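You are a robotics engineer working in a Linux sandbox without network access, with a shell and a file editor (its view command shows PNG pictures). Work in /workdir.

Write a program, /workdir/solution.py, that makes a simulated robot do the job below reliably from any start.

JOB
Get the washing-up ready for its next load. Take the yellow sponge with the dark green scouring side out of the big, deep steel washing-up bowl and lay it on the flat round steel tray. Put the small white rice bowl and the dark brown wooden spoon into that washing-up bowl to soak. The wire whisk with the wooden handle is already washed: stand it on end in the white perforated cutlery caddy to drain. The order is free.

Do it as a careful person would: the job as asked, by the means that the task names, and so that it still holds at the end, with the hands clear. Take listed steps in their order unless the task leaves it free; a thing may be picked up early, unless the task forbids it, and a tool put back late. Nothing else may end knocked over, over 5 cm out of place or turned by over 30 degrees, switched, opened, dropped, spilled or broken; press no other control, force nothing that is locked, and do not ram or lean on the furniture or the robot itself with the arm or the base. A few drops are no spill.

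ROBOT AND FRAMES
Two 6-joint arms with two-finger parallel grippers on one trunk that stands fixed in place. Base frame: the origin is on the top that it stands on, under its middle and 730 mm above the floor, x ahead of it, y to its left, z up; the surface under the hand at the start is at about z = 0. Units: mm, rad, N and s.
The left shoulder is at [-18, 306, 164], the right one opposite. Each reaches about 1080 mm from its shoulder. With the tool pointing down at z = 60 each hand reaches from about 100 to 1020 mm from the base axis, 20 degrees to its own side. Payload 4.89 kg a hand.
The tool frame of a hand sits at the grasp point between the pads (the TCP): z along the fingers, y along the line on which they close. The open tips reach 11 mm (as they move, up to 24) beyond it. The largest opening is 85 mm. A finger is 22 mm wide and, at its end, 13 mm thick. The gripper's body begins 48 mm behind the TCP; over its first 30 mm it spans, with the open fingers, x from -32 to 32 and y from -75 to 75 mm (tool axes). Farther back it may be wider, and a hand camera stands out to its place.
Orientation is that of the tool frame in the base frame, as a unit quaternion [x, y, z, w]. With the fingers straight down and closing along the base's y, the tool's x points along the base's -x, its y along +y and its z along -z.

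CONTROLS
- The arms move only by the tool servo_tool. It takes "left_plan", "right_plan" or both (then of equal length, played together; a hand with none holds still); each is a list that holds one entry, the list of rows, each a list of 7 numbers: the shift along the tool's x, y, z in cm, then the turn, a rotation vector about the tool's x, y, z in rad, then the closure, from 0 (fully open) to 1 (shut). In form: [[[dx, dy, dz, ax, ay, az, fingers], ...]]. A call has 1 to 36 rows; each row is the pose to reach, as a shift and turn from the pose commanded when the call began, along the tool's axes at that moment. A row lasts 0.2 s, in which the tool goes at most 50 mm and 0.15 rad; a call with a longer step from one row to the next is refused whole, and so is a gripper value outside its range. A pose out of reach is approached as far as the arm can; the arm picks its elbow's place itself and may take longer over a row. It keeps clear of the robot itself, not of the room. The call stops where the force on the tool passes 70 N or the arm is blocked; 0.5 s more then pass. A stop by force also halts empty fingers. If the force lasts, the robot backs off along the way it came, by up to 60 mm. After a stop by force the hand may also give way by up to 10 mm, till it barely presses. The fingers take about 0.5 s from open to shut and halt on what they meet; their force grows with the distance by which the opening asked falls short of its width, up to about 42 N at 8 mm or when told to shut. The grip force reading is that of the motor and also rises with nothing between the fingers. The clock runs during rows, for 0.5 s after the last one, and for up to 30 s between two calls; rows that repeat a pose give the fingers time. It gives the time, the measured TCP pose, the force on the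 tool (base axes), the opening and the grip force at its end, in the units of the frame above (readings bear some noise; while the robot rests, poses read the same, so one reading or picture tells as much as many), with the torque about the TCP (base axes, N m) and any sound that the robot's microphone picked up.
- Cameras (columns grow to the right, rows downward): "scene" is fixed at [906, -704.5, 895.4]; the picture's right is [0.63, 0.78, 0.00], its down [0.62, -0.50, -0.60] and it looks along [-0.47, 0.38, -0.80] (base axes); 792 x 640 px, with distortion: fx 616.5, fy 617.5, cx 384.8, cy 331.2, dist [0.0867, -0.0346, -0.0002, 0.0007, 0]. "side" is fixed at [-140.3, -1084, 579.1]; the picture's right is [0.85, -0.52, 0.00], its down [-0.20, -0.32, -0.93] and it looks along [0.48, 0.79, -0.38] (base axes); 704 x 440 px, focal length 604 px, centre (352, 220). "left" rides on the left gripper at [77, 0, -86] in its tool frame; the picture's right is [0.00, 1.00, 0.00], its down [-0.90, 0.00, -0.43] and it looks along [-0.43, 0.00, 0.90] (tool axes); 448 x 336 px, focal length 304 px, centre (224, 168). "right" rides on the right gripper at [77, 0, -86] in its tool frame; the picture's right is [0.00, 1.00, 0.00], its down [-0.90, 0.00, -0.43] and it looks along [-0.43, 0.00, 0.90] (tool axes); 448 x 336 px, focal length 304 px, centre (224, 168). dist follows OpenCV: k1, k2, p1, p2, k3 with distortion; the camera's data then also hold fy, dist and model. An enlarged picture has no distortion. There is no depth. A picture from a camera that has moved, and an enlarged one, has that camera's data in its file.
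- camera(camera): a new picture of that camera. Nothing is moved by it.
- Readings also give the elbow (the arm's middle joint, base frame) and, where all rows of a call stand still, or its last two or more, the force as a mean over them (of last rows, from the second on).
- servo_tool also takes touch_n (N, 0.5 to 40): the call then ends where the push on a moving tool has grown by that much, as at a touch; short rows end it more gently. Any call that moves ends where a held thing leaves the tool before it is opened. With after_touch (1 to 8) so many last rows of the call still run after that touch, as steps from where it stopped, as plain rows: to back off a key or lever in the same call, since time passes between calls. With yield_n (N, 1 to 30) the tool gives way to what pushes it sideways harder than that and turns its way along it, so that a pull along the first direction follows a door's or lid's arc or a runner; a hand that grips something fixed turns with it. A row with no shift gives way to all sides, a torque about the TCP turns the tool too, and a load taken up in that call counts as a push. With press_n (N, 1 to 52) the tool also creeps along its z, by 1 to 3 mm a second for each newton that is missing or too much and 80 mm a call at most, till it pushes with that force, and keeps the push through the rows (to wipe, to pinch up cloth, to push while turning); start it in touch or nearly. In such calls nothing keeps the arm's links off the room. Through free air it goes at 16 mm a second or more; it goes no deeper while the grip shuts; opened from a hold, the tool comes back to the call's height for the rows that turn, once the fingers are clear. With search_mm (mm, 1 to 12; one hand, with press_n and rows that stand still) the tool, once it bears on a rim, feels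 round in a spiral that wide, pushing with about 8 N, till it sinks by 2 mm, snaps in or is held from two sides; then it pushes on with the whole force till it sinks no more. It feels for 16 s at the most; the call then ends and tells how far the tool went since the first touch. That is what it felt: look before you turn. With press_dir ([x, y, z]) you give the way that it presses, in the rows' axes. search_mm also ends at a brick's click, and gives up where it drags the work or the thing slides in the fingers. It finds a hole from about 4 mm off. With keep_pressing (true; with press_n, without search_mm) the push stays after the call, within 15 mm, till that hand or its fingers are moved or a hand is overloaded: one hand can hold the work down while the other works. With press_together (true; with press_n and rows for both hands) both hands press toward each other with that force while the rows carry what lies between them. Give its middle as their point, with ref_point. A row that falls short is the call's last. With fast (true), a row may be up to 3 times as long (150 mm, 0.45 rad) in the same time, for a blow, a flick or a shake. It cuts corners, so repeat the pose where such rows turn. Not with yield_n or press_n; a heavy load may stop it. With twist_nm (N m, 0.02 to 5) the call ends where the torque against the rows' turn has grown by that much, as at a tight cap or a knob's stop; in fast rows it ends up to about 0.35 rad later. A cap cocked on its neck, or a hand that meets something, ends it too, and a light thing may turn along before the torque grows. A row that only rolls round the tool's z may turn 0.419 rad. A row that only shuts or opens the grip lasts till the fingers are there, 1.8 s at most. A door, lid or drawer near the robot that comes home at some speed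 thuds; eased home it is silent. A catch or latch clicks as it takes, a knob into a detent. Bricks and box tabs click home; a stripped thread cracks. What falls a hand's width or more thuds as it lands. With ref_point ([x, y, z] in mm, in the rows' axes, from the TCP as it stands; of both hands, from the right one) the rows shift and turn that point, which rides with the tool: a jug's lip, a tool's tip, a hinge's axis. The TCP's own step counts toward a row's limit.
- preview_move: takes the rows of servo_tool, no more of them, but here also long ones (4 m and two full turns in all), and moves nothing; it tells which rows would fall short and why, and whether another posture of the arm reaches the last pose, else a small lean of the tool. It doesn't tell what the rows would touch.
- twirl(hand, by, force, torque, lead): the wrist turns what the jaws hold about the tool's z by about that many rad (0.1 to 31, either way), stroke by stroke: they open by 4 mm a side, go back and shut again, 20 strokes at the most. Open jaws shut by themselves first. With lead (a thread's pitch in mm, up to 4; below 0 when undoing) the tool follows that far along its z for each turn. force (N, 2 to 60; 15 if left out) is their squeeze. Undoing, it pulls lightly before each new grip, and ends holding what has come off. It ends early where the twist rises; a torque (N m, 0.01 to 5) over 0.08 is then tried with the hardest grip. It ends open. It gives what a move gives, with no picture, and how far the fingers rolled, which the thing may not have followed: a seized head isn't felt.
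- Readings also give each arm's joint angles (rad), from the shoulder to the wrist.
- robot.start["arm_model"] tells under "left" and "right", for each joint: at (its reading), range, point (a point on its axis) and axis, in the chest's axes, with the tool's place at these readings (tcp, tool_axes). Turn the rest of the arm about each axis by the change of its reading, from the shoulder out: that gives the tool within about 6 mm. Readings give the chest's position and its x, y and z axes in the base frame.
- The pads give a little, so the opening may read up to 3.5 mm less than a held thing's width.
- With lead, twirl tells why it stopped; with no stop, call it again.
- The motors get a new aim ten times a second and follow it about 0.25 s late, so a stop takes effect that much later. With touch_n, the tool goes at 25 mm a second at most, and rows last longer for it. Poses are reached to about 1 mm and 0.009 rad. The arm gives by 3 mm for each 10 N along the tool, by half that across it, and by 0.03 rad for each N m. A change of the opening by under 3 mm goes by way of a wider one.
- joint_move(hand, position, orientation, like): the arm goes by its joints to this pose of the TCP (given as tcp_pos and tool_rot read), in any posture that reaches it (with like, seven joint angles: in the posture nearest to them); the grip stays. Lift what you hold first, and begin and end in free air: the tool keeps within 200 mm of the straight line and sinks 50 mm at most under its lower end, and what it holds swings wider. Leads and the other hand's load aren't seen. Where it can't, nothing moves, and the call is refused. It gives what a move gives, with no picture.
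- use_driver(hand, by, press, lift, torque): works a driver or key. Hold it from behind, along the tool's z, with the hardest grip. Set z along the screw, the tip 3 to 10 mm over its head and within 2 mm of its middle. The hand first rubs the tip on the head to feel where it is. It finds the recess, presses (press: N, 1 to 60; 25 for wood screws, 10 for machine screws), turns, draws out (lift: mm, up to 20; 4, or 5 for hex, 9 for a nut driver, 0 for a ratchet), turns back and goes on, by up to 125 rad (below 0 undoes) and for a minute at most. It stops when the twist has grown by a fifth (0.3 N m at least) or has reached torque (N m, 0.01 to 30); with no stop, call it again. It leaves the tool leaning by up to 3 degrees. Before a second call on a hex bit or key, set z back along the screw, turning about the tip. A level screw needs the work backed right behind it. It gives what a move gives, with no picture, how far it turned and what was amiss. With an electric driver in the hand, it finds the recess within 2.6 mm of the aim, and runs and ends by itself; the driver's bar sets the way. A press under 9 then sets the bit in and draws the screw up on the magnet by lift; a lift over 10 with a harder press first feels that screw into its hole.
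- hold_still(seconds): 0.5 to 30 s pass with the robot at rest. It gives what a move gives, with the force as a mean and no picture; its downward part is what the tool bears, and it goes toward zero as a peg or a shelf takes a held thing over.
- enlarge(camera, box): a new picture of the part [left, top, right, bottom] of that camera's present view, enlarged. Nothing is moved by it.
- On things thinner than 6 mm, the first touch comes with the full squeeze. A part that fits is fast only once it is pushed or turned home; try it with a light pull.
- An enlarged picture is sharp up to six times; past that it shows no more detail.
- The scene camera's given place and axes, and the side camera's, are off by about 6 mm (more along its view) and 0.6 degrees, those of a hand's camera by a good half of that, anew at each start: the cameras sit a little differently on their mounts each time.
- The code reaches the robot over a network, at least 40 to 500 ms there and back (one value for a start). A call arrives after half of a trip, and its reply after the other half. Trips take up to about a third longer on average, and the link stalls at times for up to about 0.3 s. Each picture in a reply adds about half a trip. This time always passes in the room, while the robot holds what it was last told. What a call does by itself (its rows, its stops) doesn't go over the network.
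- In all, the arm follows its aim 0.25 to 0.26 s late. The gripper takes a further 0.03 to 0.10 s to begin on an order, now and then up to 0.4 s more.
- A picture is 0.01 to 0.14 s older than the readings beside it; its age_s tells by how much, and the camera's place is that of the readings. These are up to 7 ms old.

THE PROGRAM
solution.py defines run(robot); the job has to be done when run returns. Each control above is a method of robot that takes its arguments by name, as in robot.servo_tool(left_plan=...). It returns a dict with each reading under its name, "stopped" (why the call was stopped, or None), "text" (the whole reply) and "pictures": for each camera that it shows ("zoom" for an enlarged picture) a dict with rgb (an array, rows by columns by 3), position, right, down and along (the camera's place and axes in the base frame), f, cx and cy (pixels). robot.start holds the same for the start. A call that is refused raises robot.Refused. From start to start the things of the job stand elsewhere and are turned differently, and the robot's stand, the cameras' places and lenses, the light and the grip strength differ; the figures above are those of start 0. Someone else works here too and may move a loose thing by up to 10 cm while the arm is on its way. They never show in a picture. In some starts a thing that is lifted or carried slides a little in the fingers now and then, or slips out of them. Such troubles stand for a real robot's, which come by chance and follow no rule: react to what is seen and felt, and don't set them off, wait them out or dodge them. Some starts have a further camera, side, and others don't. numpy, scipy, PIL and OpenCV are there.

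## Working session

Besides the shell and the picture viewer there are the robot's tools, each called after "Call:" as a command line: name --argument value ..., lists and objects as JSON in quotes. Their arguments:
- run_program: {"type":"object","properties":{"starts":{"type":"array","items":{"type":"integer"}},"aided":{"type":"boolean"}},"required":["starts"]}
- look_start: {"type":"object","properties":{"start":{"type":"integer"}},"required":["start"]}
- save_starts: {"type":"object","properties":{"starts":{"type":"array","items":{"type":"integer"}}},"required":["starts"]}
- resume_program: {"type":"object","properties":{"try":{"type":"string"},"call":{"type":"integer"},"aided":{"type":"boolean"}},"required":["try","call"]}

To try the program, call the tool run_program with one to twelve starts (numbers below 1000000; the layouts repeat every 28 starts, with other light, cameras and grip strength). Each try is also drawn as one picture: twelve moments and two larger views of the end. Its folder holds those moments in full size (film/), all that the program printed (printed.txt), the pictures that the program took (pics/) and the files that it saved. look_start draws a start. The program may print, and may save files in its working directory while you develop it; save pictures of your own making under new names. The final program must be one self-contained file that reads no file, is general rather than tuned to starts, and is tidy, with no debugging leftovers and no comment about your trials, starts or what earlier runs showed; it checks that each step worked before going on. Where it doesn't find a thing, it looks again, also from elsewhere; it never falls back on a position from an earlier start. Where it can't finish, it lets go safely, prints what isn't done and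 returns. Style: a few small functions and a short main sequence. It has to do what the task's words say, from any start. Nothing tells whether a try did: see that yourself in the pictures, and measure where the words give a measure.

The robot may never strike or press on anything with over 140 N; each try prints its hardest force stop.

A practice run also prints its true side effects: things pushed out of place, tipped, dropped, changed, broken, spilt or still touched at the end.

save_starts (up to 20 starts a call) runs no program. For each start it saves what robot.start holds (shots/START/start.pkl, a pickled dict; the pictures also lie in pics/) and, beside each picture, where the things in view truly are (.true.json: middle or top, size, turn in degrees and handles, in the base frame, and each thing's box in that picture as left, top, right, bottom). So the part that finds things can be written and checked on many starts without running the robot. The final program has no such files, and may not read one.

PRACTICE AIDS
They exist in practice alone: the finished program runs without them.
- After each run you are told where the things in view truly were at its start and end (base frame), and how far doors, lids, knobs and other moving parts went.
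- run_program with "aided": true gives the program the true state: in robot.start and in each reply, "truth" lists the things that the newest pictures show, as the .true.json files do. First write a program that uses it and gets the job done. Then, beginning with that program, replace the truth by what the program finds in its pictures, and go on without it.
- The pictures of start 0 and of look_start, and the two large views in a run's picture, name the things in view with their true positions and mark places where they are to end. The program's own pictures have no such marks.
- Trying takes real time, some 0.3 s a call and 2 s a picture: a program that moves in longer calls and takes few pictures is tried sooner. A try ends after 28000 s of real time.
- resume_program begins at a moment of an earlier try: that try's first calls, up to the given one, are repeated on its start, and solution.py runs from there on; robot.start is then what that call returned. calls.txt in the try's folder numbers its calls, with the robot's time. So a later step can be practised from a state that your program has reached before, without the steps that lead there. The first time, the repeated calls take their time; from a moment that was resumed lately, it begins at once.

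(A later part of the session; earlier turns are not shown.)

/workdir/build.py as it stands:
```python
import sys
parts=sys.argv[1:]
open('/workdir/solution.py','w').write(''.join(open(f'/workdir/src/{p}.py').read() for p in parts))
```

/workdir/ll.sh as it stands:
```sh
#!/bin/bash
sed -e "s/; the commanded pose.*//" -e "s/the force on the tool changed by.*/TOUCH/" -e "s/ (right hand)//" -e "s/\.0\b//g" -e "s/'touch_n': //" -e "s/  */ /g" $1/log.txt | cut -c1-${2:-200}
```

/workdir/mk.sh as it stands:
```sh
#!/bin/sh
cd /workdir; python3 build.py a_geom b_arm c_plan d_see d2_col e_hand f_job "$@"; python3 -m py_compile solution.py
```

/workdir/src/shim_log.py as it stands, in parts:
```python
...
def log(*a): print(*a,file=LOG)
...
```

Call:
run_program --starts '[1065,1066,1068,1069,1071,1072,1073,1074,1076,1083,1084,1089]'

```text
start 1065: the program ran to its end; ended at 267 s after 100 calls; force stops 0; side effects: none; picture: runs/053_start1065/film.png
truly, at the start (base frame, mm): scouring sponge middle [645.0, -421.0, 41.0]; round steel tray top [585.0, -100.0, 3.0], turned -90.0 degrees; rice bowl middle [130.0, -232.0, 31.0], turned -177.0 degrees; steel washing bowl top [595.0, -427.0, 3.0], turned -90.0 degrees; wooden eating spoon middle [253.0, -43.0, 4.0], turned -132.0 degrees; wire egg whisk middle [380.0, -129.0, 9.0], turned 90.0 degrees; cutlery caddy top [326.0, -461.0, 2.0], turned 69.0 degrees; cutlery caddy middle [328.0, -456.0, 54.0], turned 68.0 degrees; plastic cup middle [400.0, -650.0, 56.0], turned -90.0 degrees; round steel tray middle [585.0, -100.0, 20.0], turned -90.0 degrees
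truly, at the end (base frame, mm): scouring sponge middle [595.0, -100.0, 24.0]; round steel tray top [585.0, -100.0, 3.0], turned -90.0 degrees; rice bowl middle [584.0, -420.0, 35.0], turned 146.0 degrees; steel washing bowl top [595.0, -427.0, 3.0], turned -90.0 degrees; wooden eating spoon middle [607.0, -381.0, 8.0], turned 165.0 degrees; wire egg whisk middle [324.0, -471.0, 92.0], turned -144.0 degrees; cutlery caddy top [330.0, -459.0, 2.0], turned 67.0 degrees; spray bottle trigger middle [198.0, 542.0, 225.0], turned to -0.0 degrees (shut 0.0, open 20.0); cutlery caddy middle [332.0, -454.0, 54.0], turned 66.0 degrees; plastic cup middle [400.0, -650.0, 56.0], turned -90.0 degrees; lid middle [595.0, 355.0, 282.0], turned 90.0 degrees; steel washing bowl middle [595.0, -407.0, 69.0], turned -90.0 degrees; spray bottle middle [230.0, 560.0, 135.0], turned 30.0 degrees
truly, parts that move: spray bottle trigger turns from 0 (shut) to 20 (open) degrees: -0 at the start, -0 to -0 on the way, -0 at the end
All done.

start 1066: the program ran to its end; ended at 264 s after 101 calls; force stops 0; side effects: none; picture: runs/053_start1066/film.png
truly, at the start (base frame, mm): scouring sponge middle [645.0, -421.0, 41.0]; round steel tray top [585.0, -100.0, 3.0], turned -90.0 degrees; rice bowl middle [100.0, -242.0, 31.0], turned -72.0 degrees; steel washing bowl top [595.0, -427.0, 3.0], turned -90.0 degrees; wooden eating spoon middle [300.0, -130.0, 4.0], turned -90.0 degrees; wire egg whisk middle [366.0, -67.0, 9.0], turned 95.0 degrees; cutlery caddy top [365.0, -339.0, 2.0], turned 77.0 degrees; cutlery caddy middle [366.0, -334.0, 54.0], turned 76.0 degrees; plastic cup middle [400.0, -650.0, 56.0], turned -90.0 degrees; steel washing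 bowl middle [595.0, -407.0, 69.0], turned -90.0 degrees; round steel tray middle [585.0, -100.0, 20.0], turned -90.0 degrees; measuring jug middle [500.0, 220.0, 73.0], turned 60.0 degrees
truly, at the end (base frame, mm): scouring sponge middle [596.0, -103.0, 24.0]; round steel tray top [585.0, -100.0, 3.0], turned -90.0 degrees; rice bowl middle [599.0, -421.0, 35.0], turned -108.0 degrees; steel washing bowl top [595.0, -427.0, 3.0], turned -90.0 degrees; wooden eating spoon middle [582.0, -381.0, 8.0], turned -150.0 degrees; wire egg whisk middle [364.0, -348.0, 92.0], turned 177.0 degrees; cutlery caddy top [365.0, -339.0, 2.0], turned 77.0 degrees; cutlery caddy middle [366.0, -334.0, 54.0], turned 76.0 degrees; steel washing bowl middle [595.0, -407.0, 69.0], turned -90.0 degrees; lid middle [595.0, 355.0, 282.0], turned 90.0 degrees; spray bottle middle [230.0, 560.0, 135.0], turned 30.0 degrees; plastic cup middle [400.0, -650.0, 56.0], turned -90.0 degrees
All done.

start 1068: the program ran to its end; ended at 290 s after 98 calls; force stops 0; side effects: none; picture: runs/053_start1068/film.png
truly, at the start (base frame, mm): scouring sponge middle [645.0, -471.0, 41.0]; round steel tray top [605.0, -99.0, 3.0], turned -1.0 degrees; rice bowl middle [76.0, -248.0, 31.0], turned 82.0 degrees; steel washing bowl top [595.0, -477.0, 3.0], turned -90.0 degrees; wooden eating spoon middle [199.0, -315.0, 4.0], turned 92.0 degrees; wire egg whisk middle [358.0, -190.0, 9.0], turned -82.0 degrees; cutlery caddy top [294.0, -438.0, 2.0], turned 123.0 degrees; steel washing bowl middle [595.0, -457.0, 69.0], turned -90.0 degrees; cutlery caddy middle [291.0, -434.0, 54.0], turned 122.0 degrees; lid middle [595.0, 305.0, 282.0], turned 90.0 degrees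; measuring jug middle [500.0, 170.0, 73.0], turned 60.0 degrees; plastic cup middle [400.0, -700.0, 56.0], turned -90.0 degrees; round steel tray middle [605.0, -99.0, 20.0], turned -1.0 degrees
truly, at the end (base frame, mm): scouring sponge middle [618.0, -97.0, 24.0]; round steel tray top [605.0, -99.0, 3.0], turned -1.0 degrees; rice bowl middle [612.0, -459.0, 35.0], turned 95.0 degrees; wooden eating spoon middle [569.0, -462.0, 8.0], turned 69.0 degrees; wire egg whisk middle [287.0, -440.0, 92.0], turned 165.0 degrees; cutlery caddy top [294.0, -438.0, 2.0], turned 123.0 degrees; spray bottle trigger middle [198.0, 492.0, 225.0], turned to -0.0 degrees (shut 0.0, open 20.0); cutlery caddy middle [291.0, -434.0, 54.0], turned 122.0 degrees; spray bottle middle [230.0, 510.0, 135.0], turned 30.0 degrees; steel washing bowl middle [595.0, -457.0, 69.0], turned -90.0 degrees; lid middle [595.0, 305.0, 282.0], turned 90.0 degrees; plastic cup middle [400.0, -700.0, 56.0], turned -90.0 degrees
truly, parts that move: spray bottle trigger turns from 0 (shut) to 20 (open) degrees: -0 at the start, -0 to -0 on the way, -0 at the end
All done.

start 1069: the program ran to its end; ended at 314 s after 123 calls; force stops 0; side effects: none; picture: runs/053_start1069/film.png
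truly, at the start (base frame, mm): scouring sponge middle [645.0, -421.0, 41.0]; round steel tray top [585.0, -100.0, 3.0], turned -90.0 degrees; rice bowl middle [40.0, -192.0, 31.0], turned 89.0 degrees; steel washing bowl top [595.0, -427.0, 3.0], turned -90.0 degrees; wooden eating spoon middle [244.0, -141.0, 4.0], turned 112.0 degrees; wire egg whisk middle [404.0, -67.0, 9.0], turned 88.0 degrees; round steel tray middle [585.0, -100.0, 20.0], turned -90.0 degrees; plastic cup middle [400.0, -650.0, 56.0], turned -90.0 degrees; steel washing bowl middle [595.0, -407.0, 69.0], turned -90.0 degrees; cutlery caddy middle [286.0, -355.0, 54.0], turned 180.0 degrees; measuring jug middle [500.0, 220.0, 73.0], turned 60.0 degrees
truly, at the end (base frame, mm): scouring sponge middle [600.0, -103.0, 24.0]; round steel tray top [585.0, -100.0, 3.0], turned -90.0 degrees; rice bowl middle [610.0, -400.0, 35.0], turned 145.0 degrees; steel washing bowl top [595.0, -427.0, 3.0], turned -90.0 degrees; wooden eating spoon middle [570.0, -417.0, 8.0], turned 105.0 degrees; wire egg whisk middle [294.0, -368.0, 92.0], turned 57.0 degrees; cutlery caddy top [291.0, -355.0, 2.0], turned -179.0 degrees; cutlery caddy middle [286.0, -355.0, 54.0], turned 180.0 degrees; steel washing bowl middle [595.0, -407.0, 69.0], turned -90.0 degrees
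whisk: stopped in row 10 (right hand): the force on the tool changed by as much as was asked; the commanded pose now lies on the row's line, as far along as the tool got
All done.

start 1071: the program ran to its end; ended at 310 s after 115 calls; force stops 0; side effects: none; picture: runs/053_start1071/film.png
truly, at the start (base frame, mm): scouring sponge middle [645.0, -421.0, 41.0]; round steel tray top [585.0, -100.0, 3.0], turned -90.0 degrees; rice bowl middle [19.0, -241.0, 31.0], turned 88.0 degrees; steel washing bowl top [595.0, -427.0, 3.0], turned -90.0 degrees; wooden eating spoon middle [322.0, -226.0, 4.0], turned 148.0 degrees; wire egg whisk middle [163.0, -89.0, 9.0], turned -90.0 degrees; cutlery caddy top [256.0, -389.0, 2.0], turned 45.0 degrees; cutlery caddy middle [259.0, -386.0, 54.0], turned 44.0 degrees; plastic cup middle [400.0, -650.0, 56.0], turned -90.0 degrees; steel washing bowl middle [595.0, -407.0, 69.0], turned -90.0 degrees; measuring jug middle [500.0, 220.0, 73.0], turned 60.0 degrees; round steel tray middle [585.0, -100.0, 20.0], turned -90.0 degrees
truly, at the end (base frame, mm): scouring sponge middle [600.0, -103.0, 24.0]; round steel tray top [585.0, -100.0, 3.0], turned -90.0 degrees; rice bowl middle [603.0, -394.0, 35.0], turned 131.0 degrees; steel washing bowl top [595.0, -427.0, 3.0], turned -90.0 degrees; wooden eating spoon middle [580.0, -429.0, 8.0], turned 135.0 degrees; wire egg whisk middle [249.0, -394.0, 92.0], turned 78.0 degrees; cutlery caddy middle [259.0, -386.0, 54.0], turned 44.0 degrees; plastic cup middle [400.0, -650.0, 56.0], turned -90.0 degrees; steel washing bowl middle [595.0, -407.0, 69.0], turned -90.0 degrees
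All done.

start 1072: the program ran to its end; ended at 396 s after 144 calls; force stops 0; side effects: none; picture: runs/053_start1072/film.png
truly, at the start (base frame, mm): scouring sponge middle [645.0, -421.0, 41.0]; round steel tray top [712.0, -62.0, 3.0], turned 84.0 degrees; rice bowl middle [130.0, -239.0, 31.0], turned 119.0 degrees; steel washing bowl top [595.0, -427.0, 3.0], turned -90.0 degrees; wooden eating spoon middle [349.0, -57.0, 4.0], turned -89.0 degrees; wire egg whisk middle [476.0, -43.0, 9.0], turned -117.0 degrees; cutlery caddy top [343.0, -236.0, 2.0], turned -111.0 degrees; plastic cup middle [400.0, -650.0, 56.0], turned -90.0 degrees; steel washing bowl middle [595.0, -407.0, 69.0], turned -90.0 degrees; chopping board middle [515.0, -893.0, 160.0], turned 0.0 degrees; chopping board middle [525.0, -893.0, 160.0], turned 0.0 degrees; measuring jug middle [500.0, 220.0, 73.0], turned 60.0 degrees; cutlery caddy middle [341.0, -241.0, 54.0], turned -112.0 degrees
truly, at the end (base frame, mm): scouring sponge middle [722.0, -70.0, 24.0]; round steel tray top [712.0, -62.0, 3.0], turned 84.0 degrees; rice bowl middle [598.0, -424.0, 35.0], turned 132.0 degrees; steel washing bowl top [595.0, -427.0, 3.0], turned -90.0 degrees; wooden eating spoon middle [605.0, -382.0, 8.0], turned 180.0 degrees; wire egg whisk middle [340.0, -247.0, 92.0], turned -146.0 degrees; cutlery caddy top [344.0, -233.0, 2.0], turned -111.0 degrees; cutlery caddy middle [342.0, -238.0, 54.0], turned -112.0 degrees; steel washing bowl middle [595.0, -407.0, 69.0], turned -90.0 degrees
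bowl: the fingers missed the bowl
whisk: stopped in row 7 (right hand): the held thing left the tool; the commanded pose is now the measured one
All done.

start 1073: the program ran to its end; ended at 252 s after 100 calls; force stops 0; side effects: none; picture: runs/053_start1073/film.png
truly, at the start (base frame, mm): scouring sponge middle [645.0, -421.0, 41.0]; round steel tray top [585.0, -100.0, 3.0], turned -90.0 degrees; rice bowl middle [144.0, -167.0, 31.0], turned -39.0 degrees; steel washing bowl top [595.0, -427.0, 3.0], turned -90.0 degrees; wooden eating spoon middle [300.0, -130.0, 4.0], turned -90.0 degrees; wire egg whisk middle [289.0, 24.0, 9.0], turned 179.0 degrees; cutlery caddy top [288.0, -349.0, 2.0], turned 105.0 degrees; plastic cup middle [400.0, -650.0, 56.0], turned -90.0 degrees; cutlery caddy middle [287.0, -344.0, 54.0], turned 104.0 degrees; lid middle [595.0, 355.0, 282.0], turned 90.0 degrees; steel washing bowl middle [595.0, -407.0, 69.0], turned -90.0 degrees; measuring jug middle [500.0, 220.0, 73.0], turned 60.0 degrees
truly, at the end (base frame, mm): scouring sponge middle [600.0, -104.0, 24.0]; round steel tray top [585.0, -100.0, 3.0], turned -90.0 degrees; rice bowl middle [603.0, -421.0, 35.0], turned 45.0 degrees; steel washing bowl top [595.0, -427.0, 3.0], turned -90.0 degrees; wooden eating spoon middle [587.0, -381.0, 8.0], turned -150.0 degrees; wire egg whisk middle [284.0, -354.0, 92.0], turned 87.0 degrees; spray bottle trigger middle [198.0, 542.0, 225.0], turned to -0.0 degrees (shut 0.0, open 20.0); cutlery caddy middle [288.0, -349.0, 54.0], turned 105.0 degrees; lid middle [595.0, 355.0, 282.0], turned 90.0 degrees; spray bottle middle [230.0, 560.0, 135.0], turned 30.0 degrees; steel washing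 bowl middle [595.0, -407.0, 69.0], turned -90.0 degrees; plastic cup middle [400.0, -650.0, 56.0], turned -90.0 degrees
truly, parts that move: spray bottle trigger turns from 0 (shut) to 20 (open) degrees: -0 at the start, -0 to -0 on the way, -0 at the end
All done.

start 1074: the program ran to its end; ended at 306 s after 116 calls; force stops 0; side effects: none; picture: runs/053_start1074/film.png
truly, at the start (base frame, mm): scouring sponge middle [645.0, -421.0, 41.0]; round steel tray top [585.0, -100.0, 3.0], turned -90.0 degrees; rice bowl middle [227.0, -324.0, 31.0], turned -178.0 degrees; steel washing bowl top [595.0, -427.0, 3.0], turned -90.0 degrees; wooden eating spoon middle [300.0, -130.0, 4.0], turned -90.0 degrees; wire egg whisk middle [395.0, -368.0, 9.0], turned -85.0 degrees; cutlery caddy top [308.0, -476.0, 2.0], turned 111.0 degrees; round steel tray middle [585.0, -100.0, 20.0], turned -90.0 degrees; plastic cup middle [400.0, -650.0, 56.0], turned -90.0 degrees; measuring jug middle [500.0, 220.0, 73.0], turned 60.0 degrees; cutlery caddy middle [306.0, -471.0, 54.0], turned 110.0 degrees; lid middle [595.0, 355.0, 282.0], turned 90.0 degrees
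truly, at the end (base frame, mm): scouring sponge middle [594.0, -103.0, 24.0]; round steel tray top [585.0, -100.0, 3.0], turned -90.0 degrees; rice bowl middle [601.0, -421.0, 35.0], turned -151.0 degrees; steel washing bowl top [595.0, -427.0, 3.0], turned -90.0 degrees; wooden eating spoon middle [584.0, -381.0, 8.0], turned -150.0 degrees; wire egg whisk middle [306.0, -472.0, 92.0], turned 68.0 degrees; spray bottle trigger middle [198.0, 542.0, 225.0], turned to -0.0 degrees (shut 0.0, open 20.0); cutlery caddy middle [306.0, -471.0, 54.0], turned 110.0 degrees; plastic cup middle [400.0, -650.0, 56.0], turned -90.0 degrees; lid middle [595.0, 355.0, 282.0], turned 90.0 degrees; spray bottle middle [230.0, 560.0, 135.0], turned 30.0 degrees; steel washing bowl middle [595.0, -407.0, 69.0], turned -90.0 degrees
truly, parts that move: spray bottle trigger turns from 0 (shut) to 20 (open) degrees: -0 at the start, -0 to -0 on the way, -0 at the end
All done.

start 1076: the program ran to its end; ended at 329 s after 129 calls; force stops 0; side effects: none; picture: runs/053_start1076/film.png
truly, at the start (base frame, mm): scouring sponge middle [645.0, -421.0, 41.0]; round steel tray top [585.0, -100.0, 3.0], turned -90.0 degrees; rice bowl middle [-24.0, -172.0, 31.0], turned 45.0 degrees; steel washing bowl top [595.0, -427.0, 3.0], turned -90.0 degrees; wooden eating spoon middle [300.0, -130.0, 4.0], turned -90.0 degrees; wire egg whisk middle [403.0, -67.0, 9.0], turned -85.0 degrees; cutlery caddy top [335.0, -294.0, 2.0], turned 178.0 degrees; steel washing bowl middle [595.0, -407.0, 69.0], turned -90.0 degrees; plastic cup middle [400.0, -650.0, 56.0], turned -90.0 degrees; measuring jug middle [500.0, 220.0, 73.0], turned 60.0 degrees; cutlery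 caddy middle [330.0, -294.0, 54.0], turned 177.0 degrees; round steel tray middle [585.0, -100.0, 20.0], turned -90.0 degrees; lid middle [595.0, 355.0, 282.0], turned 90.0 degrees
truly, at the end (base frame, mm): scouring sponge middle [598.0, -102.0, 24.0]; round steel tray top [584.0, -100.0, 3.0], turned -90.0 degrees; rice bowl middle [598.0, -419.0, 35.0], turned -12.0 degrees; steel washing bowl top [595.0, -427.0, 3.0], turned -90.0 degrees; wooden eating spoon middle [575.0, -382.0, 8.0], turned -135.0 degrees; wire egg whisk middle [334.0, -300.0, 92.0], turned 30.0 degrees; cutlery caddy top [335.0, -294.0, 2.0], turned 178.0 degrees; spray bottle trigger middle [198.0, 542.0, 225.0], turned to -0.0 degrees (shut 0.0, open 20.0); cutlery caddy middle [330.0, -294.0, 54.0], turned 177.0 degrees; lid middle [595.0, 355.0, 282.0], turned 90.0 degrees; spray bottle middle [230.0, 560.0, 135.0], turned 30.0 degrees; steel washing bowl middle [595.0, -407.0, 69.0], turned -90.0 degrees
truly, parts that move: spray bottle trigger turns from 0 (shut) to 20 (open) degrees: -0 at the start, -0 to -0 on the way, -0 at the end
spoon: the fingers missed the spoon
All done.

start 1083: the program ran to its end; ended at 297 s after 109 calls; force stops 0; side effects: none; picture: runs/053_start1083/film.png
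truly, at the start (base frame, mm): scouring sponge middle [645.0, -421.0, 41.0]; round steel tray top [585.0, -100.0, 3.0], turned -90.0 degrees; rice bowl middle [11.0, -211.0, 31.0], turned -62.0 degrees; steel washing bowl top [595.0, -427.0, 3.0], turned -90.0 degrees; wooden eating spoon middle [297.0, -94.0, 4.0], turned 92.0 degrees; wire egg whisk middle [356.0, -135.0, 9.0], turned -83.0 degrees; cutlery caddy top [282.0, -409.0, 2.0], turned 163.0 degrees; round steel tray middle [585.0, -100.0, 20.0], turned -90.0 degrees; plastic cup middle [400.0, -650.0, 56.0], turned -90.0 degrees; measuring jug middle [500.0, 220.0, 73.0], turned 60.0 degrees; lid middle [595.0, 355.0, 282.0], turned 90.0 degrees; cutlery caddy middle [277.0, -408.0, 54.0], turned 162.0 degrees; chopping board middle [515.0, -893.0, 160.0], turned 0.0 degrees; chopping board middle [525.0, -893.0, 160.0], turned 0.0 degrees; mug middle [780.0, 182.0, 48.0], turned -90.0 degrees; steel washing bowl middle [595.0, -407.0, 69.0], turned -90.0 degrees
truly, at the end (base frame, mm): scouring sponge middle [598.0, -103.0, 24.0]; round steel tray top [585.0, -100.0, 3.0], turned -90.0 degrees; rice bowl middle [608.0, -404.0, 35.0], turned 131.0 degrees; steel washing bowl top [595.0, -427.0, 3.0], turned -90.0 degrees; wooden eating spoon middle [568.0, -417.0, 8.0], turned 105.0 degrees; wire egg whisk middle [275.0, -419.0, 92.0], turned 115.0 degrees; cutlery caddy top [282.0, -409.0, 2.0], turned 163.0 degrees; cutlery caddy middle [277.0, -408.0, 54.0], turned 162.0 degrees; lid middle [595.0, 355.0, 282.0], turned 90.0 degrees; plastic cup middle [400.0, -650.0, 56.0], turned -90.0 degrees; steel washing bowl middle [595.0, -407.0, 69.0], turned -90.0 degrees
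bowl: the bowl has moved
All done.

start 1084: the program ran to its end; ended at 254 s after 101 calls; force stops 0; side effects: none; picture: runs/053_start1084/film.png
truly, at the start (base frame, mm): scouring sponge middle [645.0, -421.0, 41.0]; round steel tray top [585.0, -100.0, 3.0], turned -90.0 degrees; rice bowl middle [80.0, -211.0, 31.0], turned -144.0 degrees; steel washing bowl top [595.0, -427.0, 3.0], turned -90.0 degrees; wooden eating spoon middle [225.0, -89.0, 4.0], turned -91.0 degrees; wire egg whisk middle [291.0, -44.0, 9.0], turned -78.0 degrees; cutlery caddy middle [219.0, -378.0, 54.0], turned 52.0 degrees; round steel tray middle [585.0, -100.0, 20.0], turned -90.0 degrees; steel washing bowl middle [595.0, -407.0, 69.0], turned -90.0 degrees; measuring jug middle [500.0, 220.0, 73.0], turned 60.0 degrees; plastic cup middle [400.0, -650.0, 56.0], turned -90.0 degrees
truly, at the end (base frame, mm): scouring sponge middle [598.0, -100.0, 24.0]; round steel tray top [585.0, -100.0, 3.0], turned -90.0 degrees; rice bowl middle [594.0, -421.0, 35.0], turned -134.0 degrees; steel washing bowl top [595.0, -427.0, 3.0], turned -90.0 degrees; wooden eating spoon middle [592.0, -381.0, 8.0], turned -165.0 degrees; wire egg whisk middle [210.0, -385.0, 92.0], turned 20.0 degrees; cutlery caddy middle [219.0, -378.0, 54.0], turned 52.0 degrees
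All done.

start 1089: the program ran to its end; ended at 338 s after 133 calls; force stops 0; side effects: none; picture: runs/053_start1089/film.png
truly, at the start (base frame, mm): scouring sponge middle [645.0, -421.0, 41.0]; round steel tray top [588.0, -51.0, 3.0], turned -89.0 degrees; rice bowl middle [33.0, -213.0, 31.0], turned -48.0 degrees; steel washing bowl top [595.0, -427.0, 3.0], turned -90.0 degrees; wooden eating spoon middle [305.0, -179.0, 4.0], turned -94.0 degrees; wire egg whisk middle [243.0, -140.0, 9.0], turned 90.0 degrees; cutlery caddy top [217.0, -400.0, 2.0], turned -23.0 degrees; round steel tray middle [588.0, -51.0, 20.0], turned -89.0 degrees; measuring jug middle [500.0, 220.0, 73.0], turned 60.0 degrees; steel washing bowl middle [595.0, -407.0, 69.0], turned -90.0 degrees; lid middle [595.0, 355.0, 282.0], turned 90.0 degrees; plastic cup middle [400.0, -650.0, 56.0], turned -90.0 degrees
truly, at the end (base frame, mm): scouring sponge middle [603.0, -50.0, 24.0]; round steel tray top [588.0, -51.0, 3.0], turned -89.0 degrees; rice bowl middle [597.0, -421.0, 35.0], turned -114.0 degrees; steel washing bowl top [595.0, -427.0, 3.0], turned -90.0 degrees; wooden eating spoon middle [603.0, -379.0, 8.0], turned -180.0 degrees; wire egg whisk middle [213.0, -404.0, 92.0], turned 12.0 degrees; cutlery caddy top [217.0, -400.0, 2.0], turned -23.0 degrees; spray bottle trigger middle [198.0, 542.0, 225.0], turned to -0.0 degrees (shut 0.0, open 20.0); cutlery caddy middle [221.0, -402.0, 54.0], turned -24.0 degrees; lid middle [595.0, 355.0, 282.0], turned 90.0 degrees; spray bottle middle [230.0, 560.0, 135.0], turned 30.0 degrees; plastic cup middle [400.0, -650.0, 56.0], turned -90.0 degrees
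truly, parts that move: spray bottle trigger turns from 0 (shut) to 20 (open) degrees: -0 at the start, -0 to -0 on the way, -0 at the end
spoon: stopped in row 7 (right hand): the held thing left the tool; the commanded pose is now the measured one
bowl: stopped in row 1 (right hand): the held thing left the tool; the commanded pose is now the measured one
All done.
```

```bash
cd /workdir && cat > knocks.py <<'EOF'
import sys,re,glob,numpy as np
for d in sys.argv[1:]:
    step=''
    for l in open(d+'/log.txt'):
        if l.startswith('=='): step=l.strip()
        m=re.search(r'F \[([^\]]*)\]',l)
        if m:
            F=np.array(eval(m.group(1)))
            if np.hypot(F[0],F[1])>3.5 or F[2]<-4 or F[2]>12 or 'heard' in l: print(d[-9:],step,'|',l.strip()[:130], 'HEARD' if 'heard' in l else '')
EOF
python3 knocks.py runs/053_start*; ./ll.sh runs/053_start1072 130 | grep -n -B22 -A22 "missed the bowl" | sed -n 1,50p
```

```text
start1068 == confirm bowl | 198.7 3  [51.4, -194.2, 61.6] F [-0.3, -3.7, 8.7] gap 8.1 38.6 
start1089 == put | 127.8 18  [389.4, -197.3, 213.4] F [-0.3, 0.3, 0.3] gap 0.1 30.7 stopped in row 7 (right hand): the held thing left the tool; the  HEARD
start1089 == confirm bowl | 213.6 3  [-5.8, -170.7, 60.4] F [0.1, -3.6, 9.9] gap 8.8 42.8 
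start1089 == confirm bowl | 250.8 3  [-72.4, -129.8, 61.2] F [1.2, -3.4, 10.1] gap 7.0 42.3 
106- PIC 16 [ 593. -384. 324.] mount [-3 -1 7]
107- see spoon 7 [609, -385, 3] yaw 179 slope 0
108-== advance bowl
109-== locate basin
110- 161.3 7 [564.7, -416.3, 340] F [-0.3, -0.8, 0.2] gap 85.2 0.2 
111- PIC 17 [ 596. -413. 451.] mount [-3 -1 7]
112- see basin 2.9 [596, -410, 0] yaw 0
113-== locate bowl
114- 167.4 19 [371.4, -242.5, 273.4] F [-0.3, 0.1, 0.2] gap 85.2 0.1 
115- 171.8 18 [158.2, -224.6, 247.7] F [0.3, 0.4, 0] gap 85.2 0 
116- PIC 18 [ 130. -242. 358.] mount [-3 -1 7]
117- see bowl 4.2 [130, -242, 0] yaw 0
118- PLAN plan_carry bowl 42 ([-32, 55, 59], 36, 'skew', 0, 0, 'tilt', 10, [596, -371, 62]) 1.7s
119-== take bowl
120- 178 8 [97.5, -188.4, 196.9] F [-0.5, 0.4, 0.5] gap 35.9 0 
121- 182.2 17 {4} [99.9, -187.7, 114.3] F [-0.6, 0, 0] gap 35.9 0.1 
122-== confirm bowl
123- PIC 19 [ 26. -215. 199.] mount [-3 -1 7]
124- see bowl 2.6 [134, -242, 0] yaw 0
125- 185.7 10 {4} [102.7, -187.3, 67.2] F [0.6, -0.7, -0.7] gap 35.9 0 
126- 187.9 7 {3} [102.1, -187.4, 59.5] F [-1, -0.1, 0.2] gap 35.9 0 
127- 189.5 3 [102.1, -187.5, 59.5] F [0.2, -0.6, 0.2] gap 0 22.3 
128:!! RETRY in take the fingers missed the bowl
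129:!! RETRY in advance the fingers missed the bowl
130-== recover
131- 191.1 3 [102.1, -187.5, 59.5] F [-0.4, -0.4, -0.5] gap 35.8 0 
132- 193.6 8 [102.8, -187.9, 195.9] F [-0.5, 0.1, 0.7] gap 35.8 0.1 
133-== advance bowl
134-== locate basin
135- 199.2 22 [615.4, -432.7, 339.5] F [0.8, 0.6, -0.3] gap 85.1 0 
136- PIC 20 [ 595. -409. 450.] mount [-3 -1 7]
137- see basin 2.9 [596, -408, 0] yaw 0
138-== locate bowl
139- 205.2 19 [164.6, -225.9, 247.8] F [-0.1, 0.1, -0.7] gap 85.1 0 
140- PIC 21 [ 137. -245. 359.] mount [-3 -1 7]
141- see bowl 1.7 [184, -266, 0] yaw 0
142- PLAN plan_carry bowl 48 ([16, 61, 59], 36, 'skew', 0, 0, 'tilt', 10, [601, -369, 62]) 1.7s
143-== take bowl
144- 212.2 12 [198.9, -206.2, 198.3] F [0.3, -0.3, -0.6] gap 36.7 0.1 
145- 216.4 17 {4} [201.1, -205.2, 114.5] F [-0.6, 0.3, 0.5] gap 36.7 0.1 
146-== confirm bowl
147- PIC 22 [ 131. -173. 199.] mount [-3 -1 7]
148- see bowl 3.6 [186, -268, 0] yaw 0
149- 219.8 10 {4} [202.5, -207, 68] F [0.4, -0.1, -0.7] gap 36.7 0.1 
150- 222.2 8 {3} [202.6, -207.7, 58.4] F [0.2, 0.5, 0.4] gap 36.7 0.1 
151- 224 3 [201.9, -208, 60.3] F [-0.6, -1.6, 6.1] gap 9.3 27.9 
```

```bash
cd /workdir && ./ll.sh runs/053_start1069 130 | grep -n -B16 -A30 "RETRY in" | sed -n 1,60p; ./ll.sh runs/053_start1076 130 | grep -n -B16 -A12 "RETRY in" | sed -n 1,40p
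```

```text
137-== locate caddy
138- 193.9 13 [272.8, -325.5, 257.1] F [0.6, 0.9, -0.1] gap 85.1 0.1 
139- PIC 21 [ 295. -349. 368.] mount [-4 -2 1]
140- see caddy 2.6 [292, -356, 0] yaw 0
141-== locate whisk
142- 197.7 11 [372.1, -97.7, 231.3] F [0, 0, -0.3] gap 85.1 0 
143- PIC 22 [ 402. -114. 342.] mount [-4 -2 1]
144- see whisk 55.7 [402, -112, 8] yaw 89
145- PLAN plan_carry whisk 96 ([16, 0, 107], 24, 'skew', 0, 34, 'tilt', 38, [292, -347, 110]) 0.1s
146-== take whisk
147- 202.3 14 [403.9, -48.4, 191.4] F [-0.4, -0.4, 0.1] gap 24 0 
148- 207.5 23 {4} [402.8, -50, 79] F [-0.3, 0, -0.2] gap 24 0.1 
149-== confirm whisk
150- PIC 23 [405. -57. 194.] mount [-4 -2 1]
151- see whisk 18.8 [402, -113, 8] yaw 89
152- 210.7 10 {4} [403.5, -48.1, 33.7] F [-0.4, 0.2, 0.2] gap 24 0.3 stopped in row 10: TOUCH
153:!! RETRY in take stopped in row 10: TOUCH
154:!! RETRY in advance stopped in row 10: TOUCH
155-== recover
156- 213.1 9 [403.4, -50.9, 193.1] F [1, 0, -0.2] gap 24 0 
157-== advance whisk
158-== locate caddy
159- 216.5 12 [311.4, -327.1, 259.6] F [0, 0.1, -0.4] gap 85.3 0 
160- PIC 24 [ 291. -352. 370.] mount [-4 -2 1]
161- see caddy 2.6 [292, -354, 0] yaw 0
162-== locate whisk
163- 220 11 [415, -85.2, 223.6] F [0, 0.9, 0.1] gap 85.3 0 
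164- PIC 25 [ 405. -114. 334.] mount [-4 -2 1]
165- see tray 1.2 [584, -100, 0] yaw 0
166- see whisk 54.7 [402, -111, 8] yaw 89
167- PLAN plan_drag whisk 64 ([16, 0, 123], 37, 'skew', 20, 33, 'tilt', 18, [349, -30, 25]) 5.5s
168-== drag whisk
169- 232.5 26 [401.1, -31.9, 195.5] F [-0.3, 0.2, 0.1] gap 36.9 0.1 
170- 237.9 24 {4} [401.6, -32.1, 79.5] F [0.1, -0.7, 0] gap 36.9 0 
171-== confirm whisk
172- PIC 26 [371. 63. 138.] mount [-4 -2 1]
173- see whisk 4.2 [403, -113, 9] yaw 89
174- 240.7 10 {4} [403, -32, 34.1] F [-0.7, 0.7, -0.4] gap 36.9 0 
175- 243.1 20 {3} [401.5, -31.1, 25.2] F [0.3, 0.2, 0] gap 36.9 0.1 stopped in row 9: TOUCH
176- 244.1 2 [401.3, -31, 27.3] F [0.6, 0.1, 0.2] gap 36.9 0.1 
177- 245.5 3 [402.1, -30.9, 27.7] F [1.8, -1, 0.9] gap 5.6 40.2 
178- 246.3 1 {4} [401.7, -31.2, 29.3] F [-0.2, 0, -0.4] gap 5.6 40.3 
179- 249.1 11 {6} [350.5, -29.9, 29.5] F [-0.7, -0.8, -0.5] gap 5.6 41.1 
180-== recover
181- 250.4 3 [350.5, -29.9, 29.4] F [0.4, -0.6, 0.5] gap 36.8 0 
182- 253 10 [348.6, -29.4, 192.8] F [-0.2, 0.2, 0.6] gap 36.8 0 
183-== advance whisk
184-== locate caddy
74-== locate spoon
75- 98.6 15 [281.7, -150.8, 211.3] F [0.7, -0.5, 0] gap 85.1 0 
76- PIC 13 [ 301. -125. 322.] mount [ 3 -2 3]
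77- see spoon 14.7 [298, -127, 3] yaw -90 slope 0
78- see whisk 44.3 [397, -21, 8] yaw -85
79- PLAN plan_carry spoon 45 ([22, 0, 95], 28, 'skew', 0, 2, 'tilt', 0, [574, -384, 67]) 1.3s
80-== take spoon
81- 104.7 11 [297.5, -125.9, 191.8] F [-0.5, 0.7, -0.3] gap 28.1 0 
82- 109.9 23 {4} [297.9, -125.8, 79.6] F [0.4, -0.7, 0.9] gap 28.1 0.1 
83-== confirm spoon
84- PIC 14 [296. -48. 166.] mount [ 3 -2 3]
85- see spoon 6.2 [298, -129, 3] yaw -90 slope -0
86- 112.9 10 {4} [298.9, -127, 34.3] F [0.2, 0.3, -0.6] gap 28.1 0 
87- 115.6 20 {3} [297.9, -126.7, 23.7] F [0, 0.2, 1.3] gap 28.1 0.1 stopped in row 11: TOUCH
88- 116.6 2 [297.9, -127, 24.7] F [-0.2, 0.9, 0.1] gap 28.1 0 
89- 117.9 3 [297.9, -127, 24.6] F [0.3, -1.4, -0.3] gap 0.4 24.2 
90:!! RETRY in take the fingers missed the spoon
91:!! RETRY in advance the fingers missed the spoon
92-== recover
93- 119.3 3 [297.9, -127.1, 24.6] F [-0.3, -0.5, -0.4] gap 28 0 
94- 121.9 10 [297.8, -126.4, 192.6] F [0.2, 0.7, -0.1] gap 28 0.1 
95-== advance spoon
96-== locate basin
97- 126.1 16 [563.6, -422.1, 340] F [-0.2, -0.1, 0.2] gap 85.2 0.1 
98- PIC 15 [ 590. -406. 451.] mount [ 3 -2 3]
99- see basin 3.1 [592, -406, 0] yaw 0
100-== locate spoon
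101- 131.2 15 [286.7, -159.7, 211.1] F [-0.1, -0.5, -0.8] gap 85.2 0.1 
102- PIC 16 [ 296. -129. 322.] mount [ 3 -2 3]
103- see spoon 8 [244, -196, 3] yaw -89 slope 0
```

```bash
cd /workdir && ./mk.sh && awk 'length>120' solution.py | wc -l; grep -nE "open\(|shim|import os|pickle|json|truth|TODO" solution.py; wc -l solution.py; python3 -m pyflakes solution.py 2>&1 | head; cp solution.py old/solution_v12.py; rm -rf old/src12; cp -r src old/src12
```

```text
0
1214 solution.py
python3.13: No module named pyflakes
```

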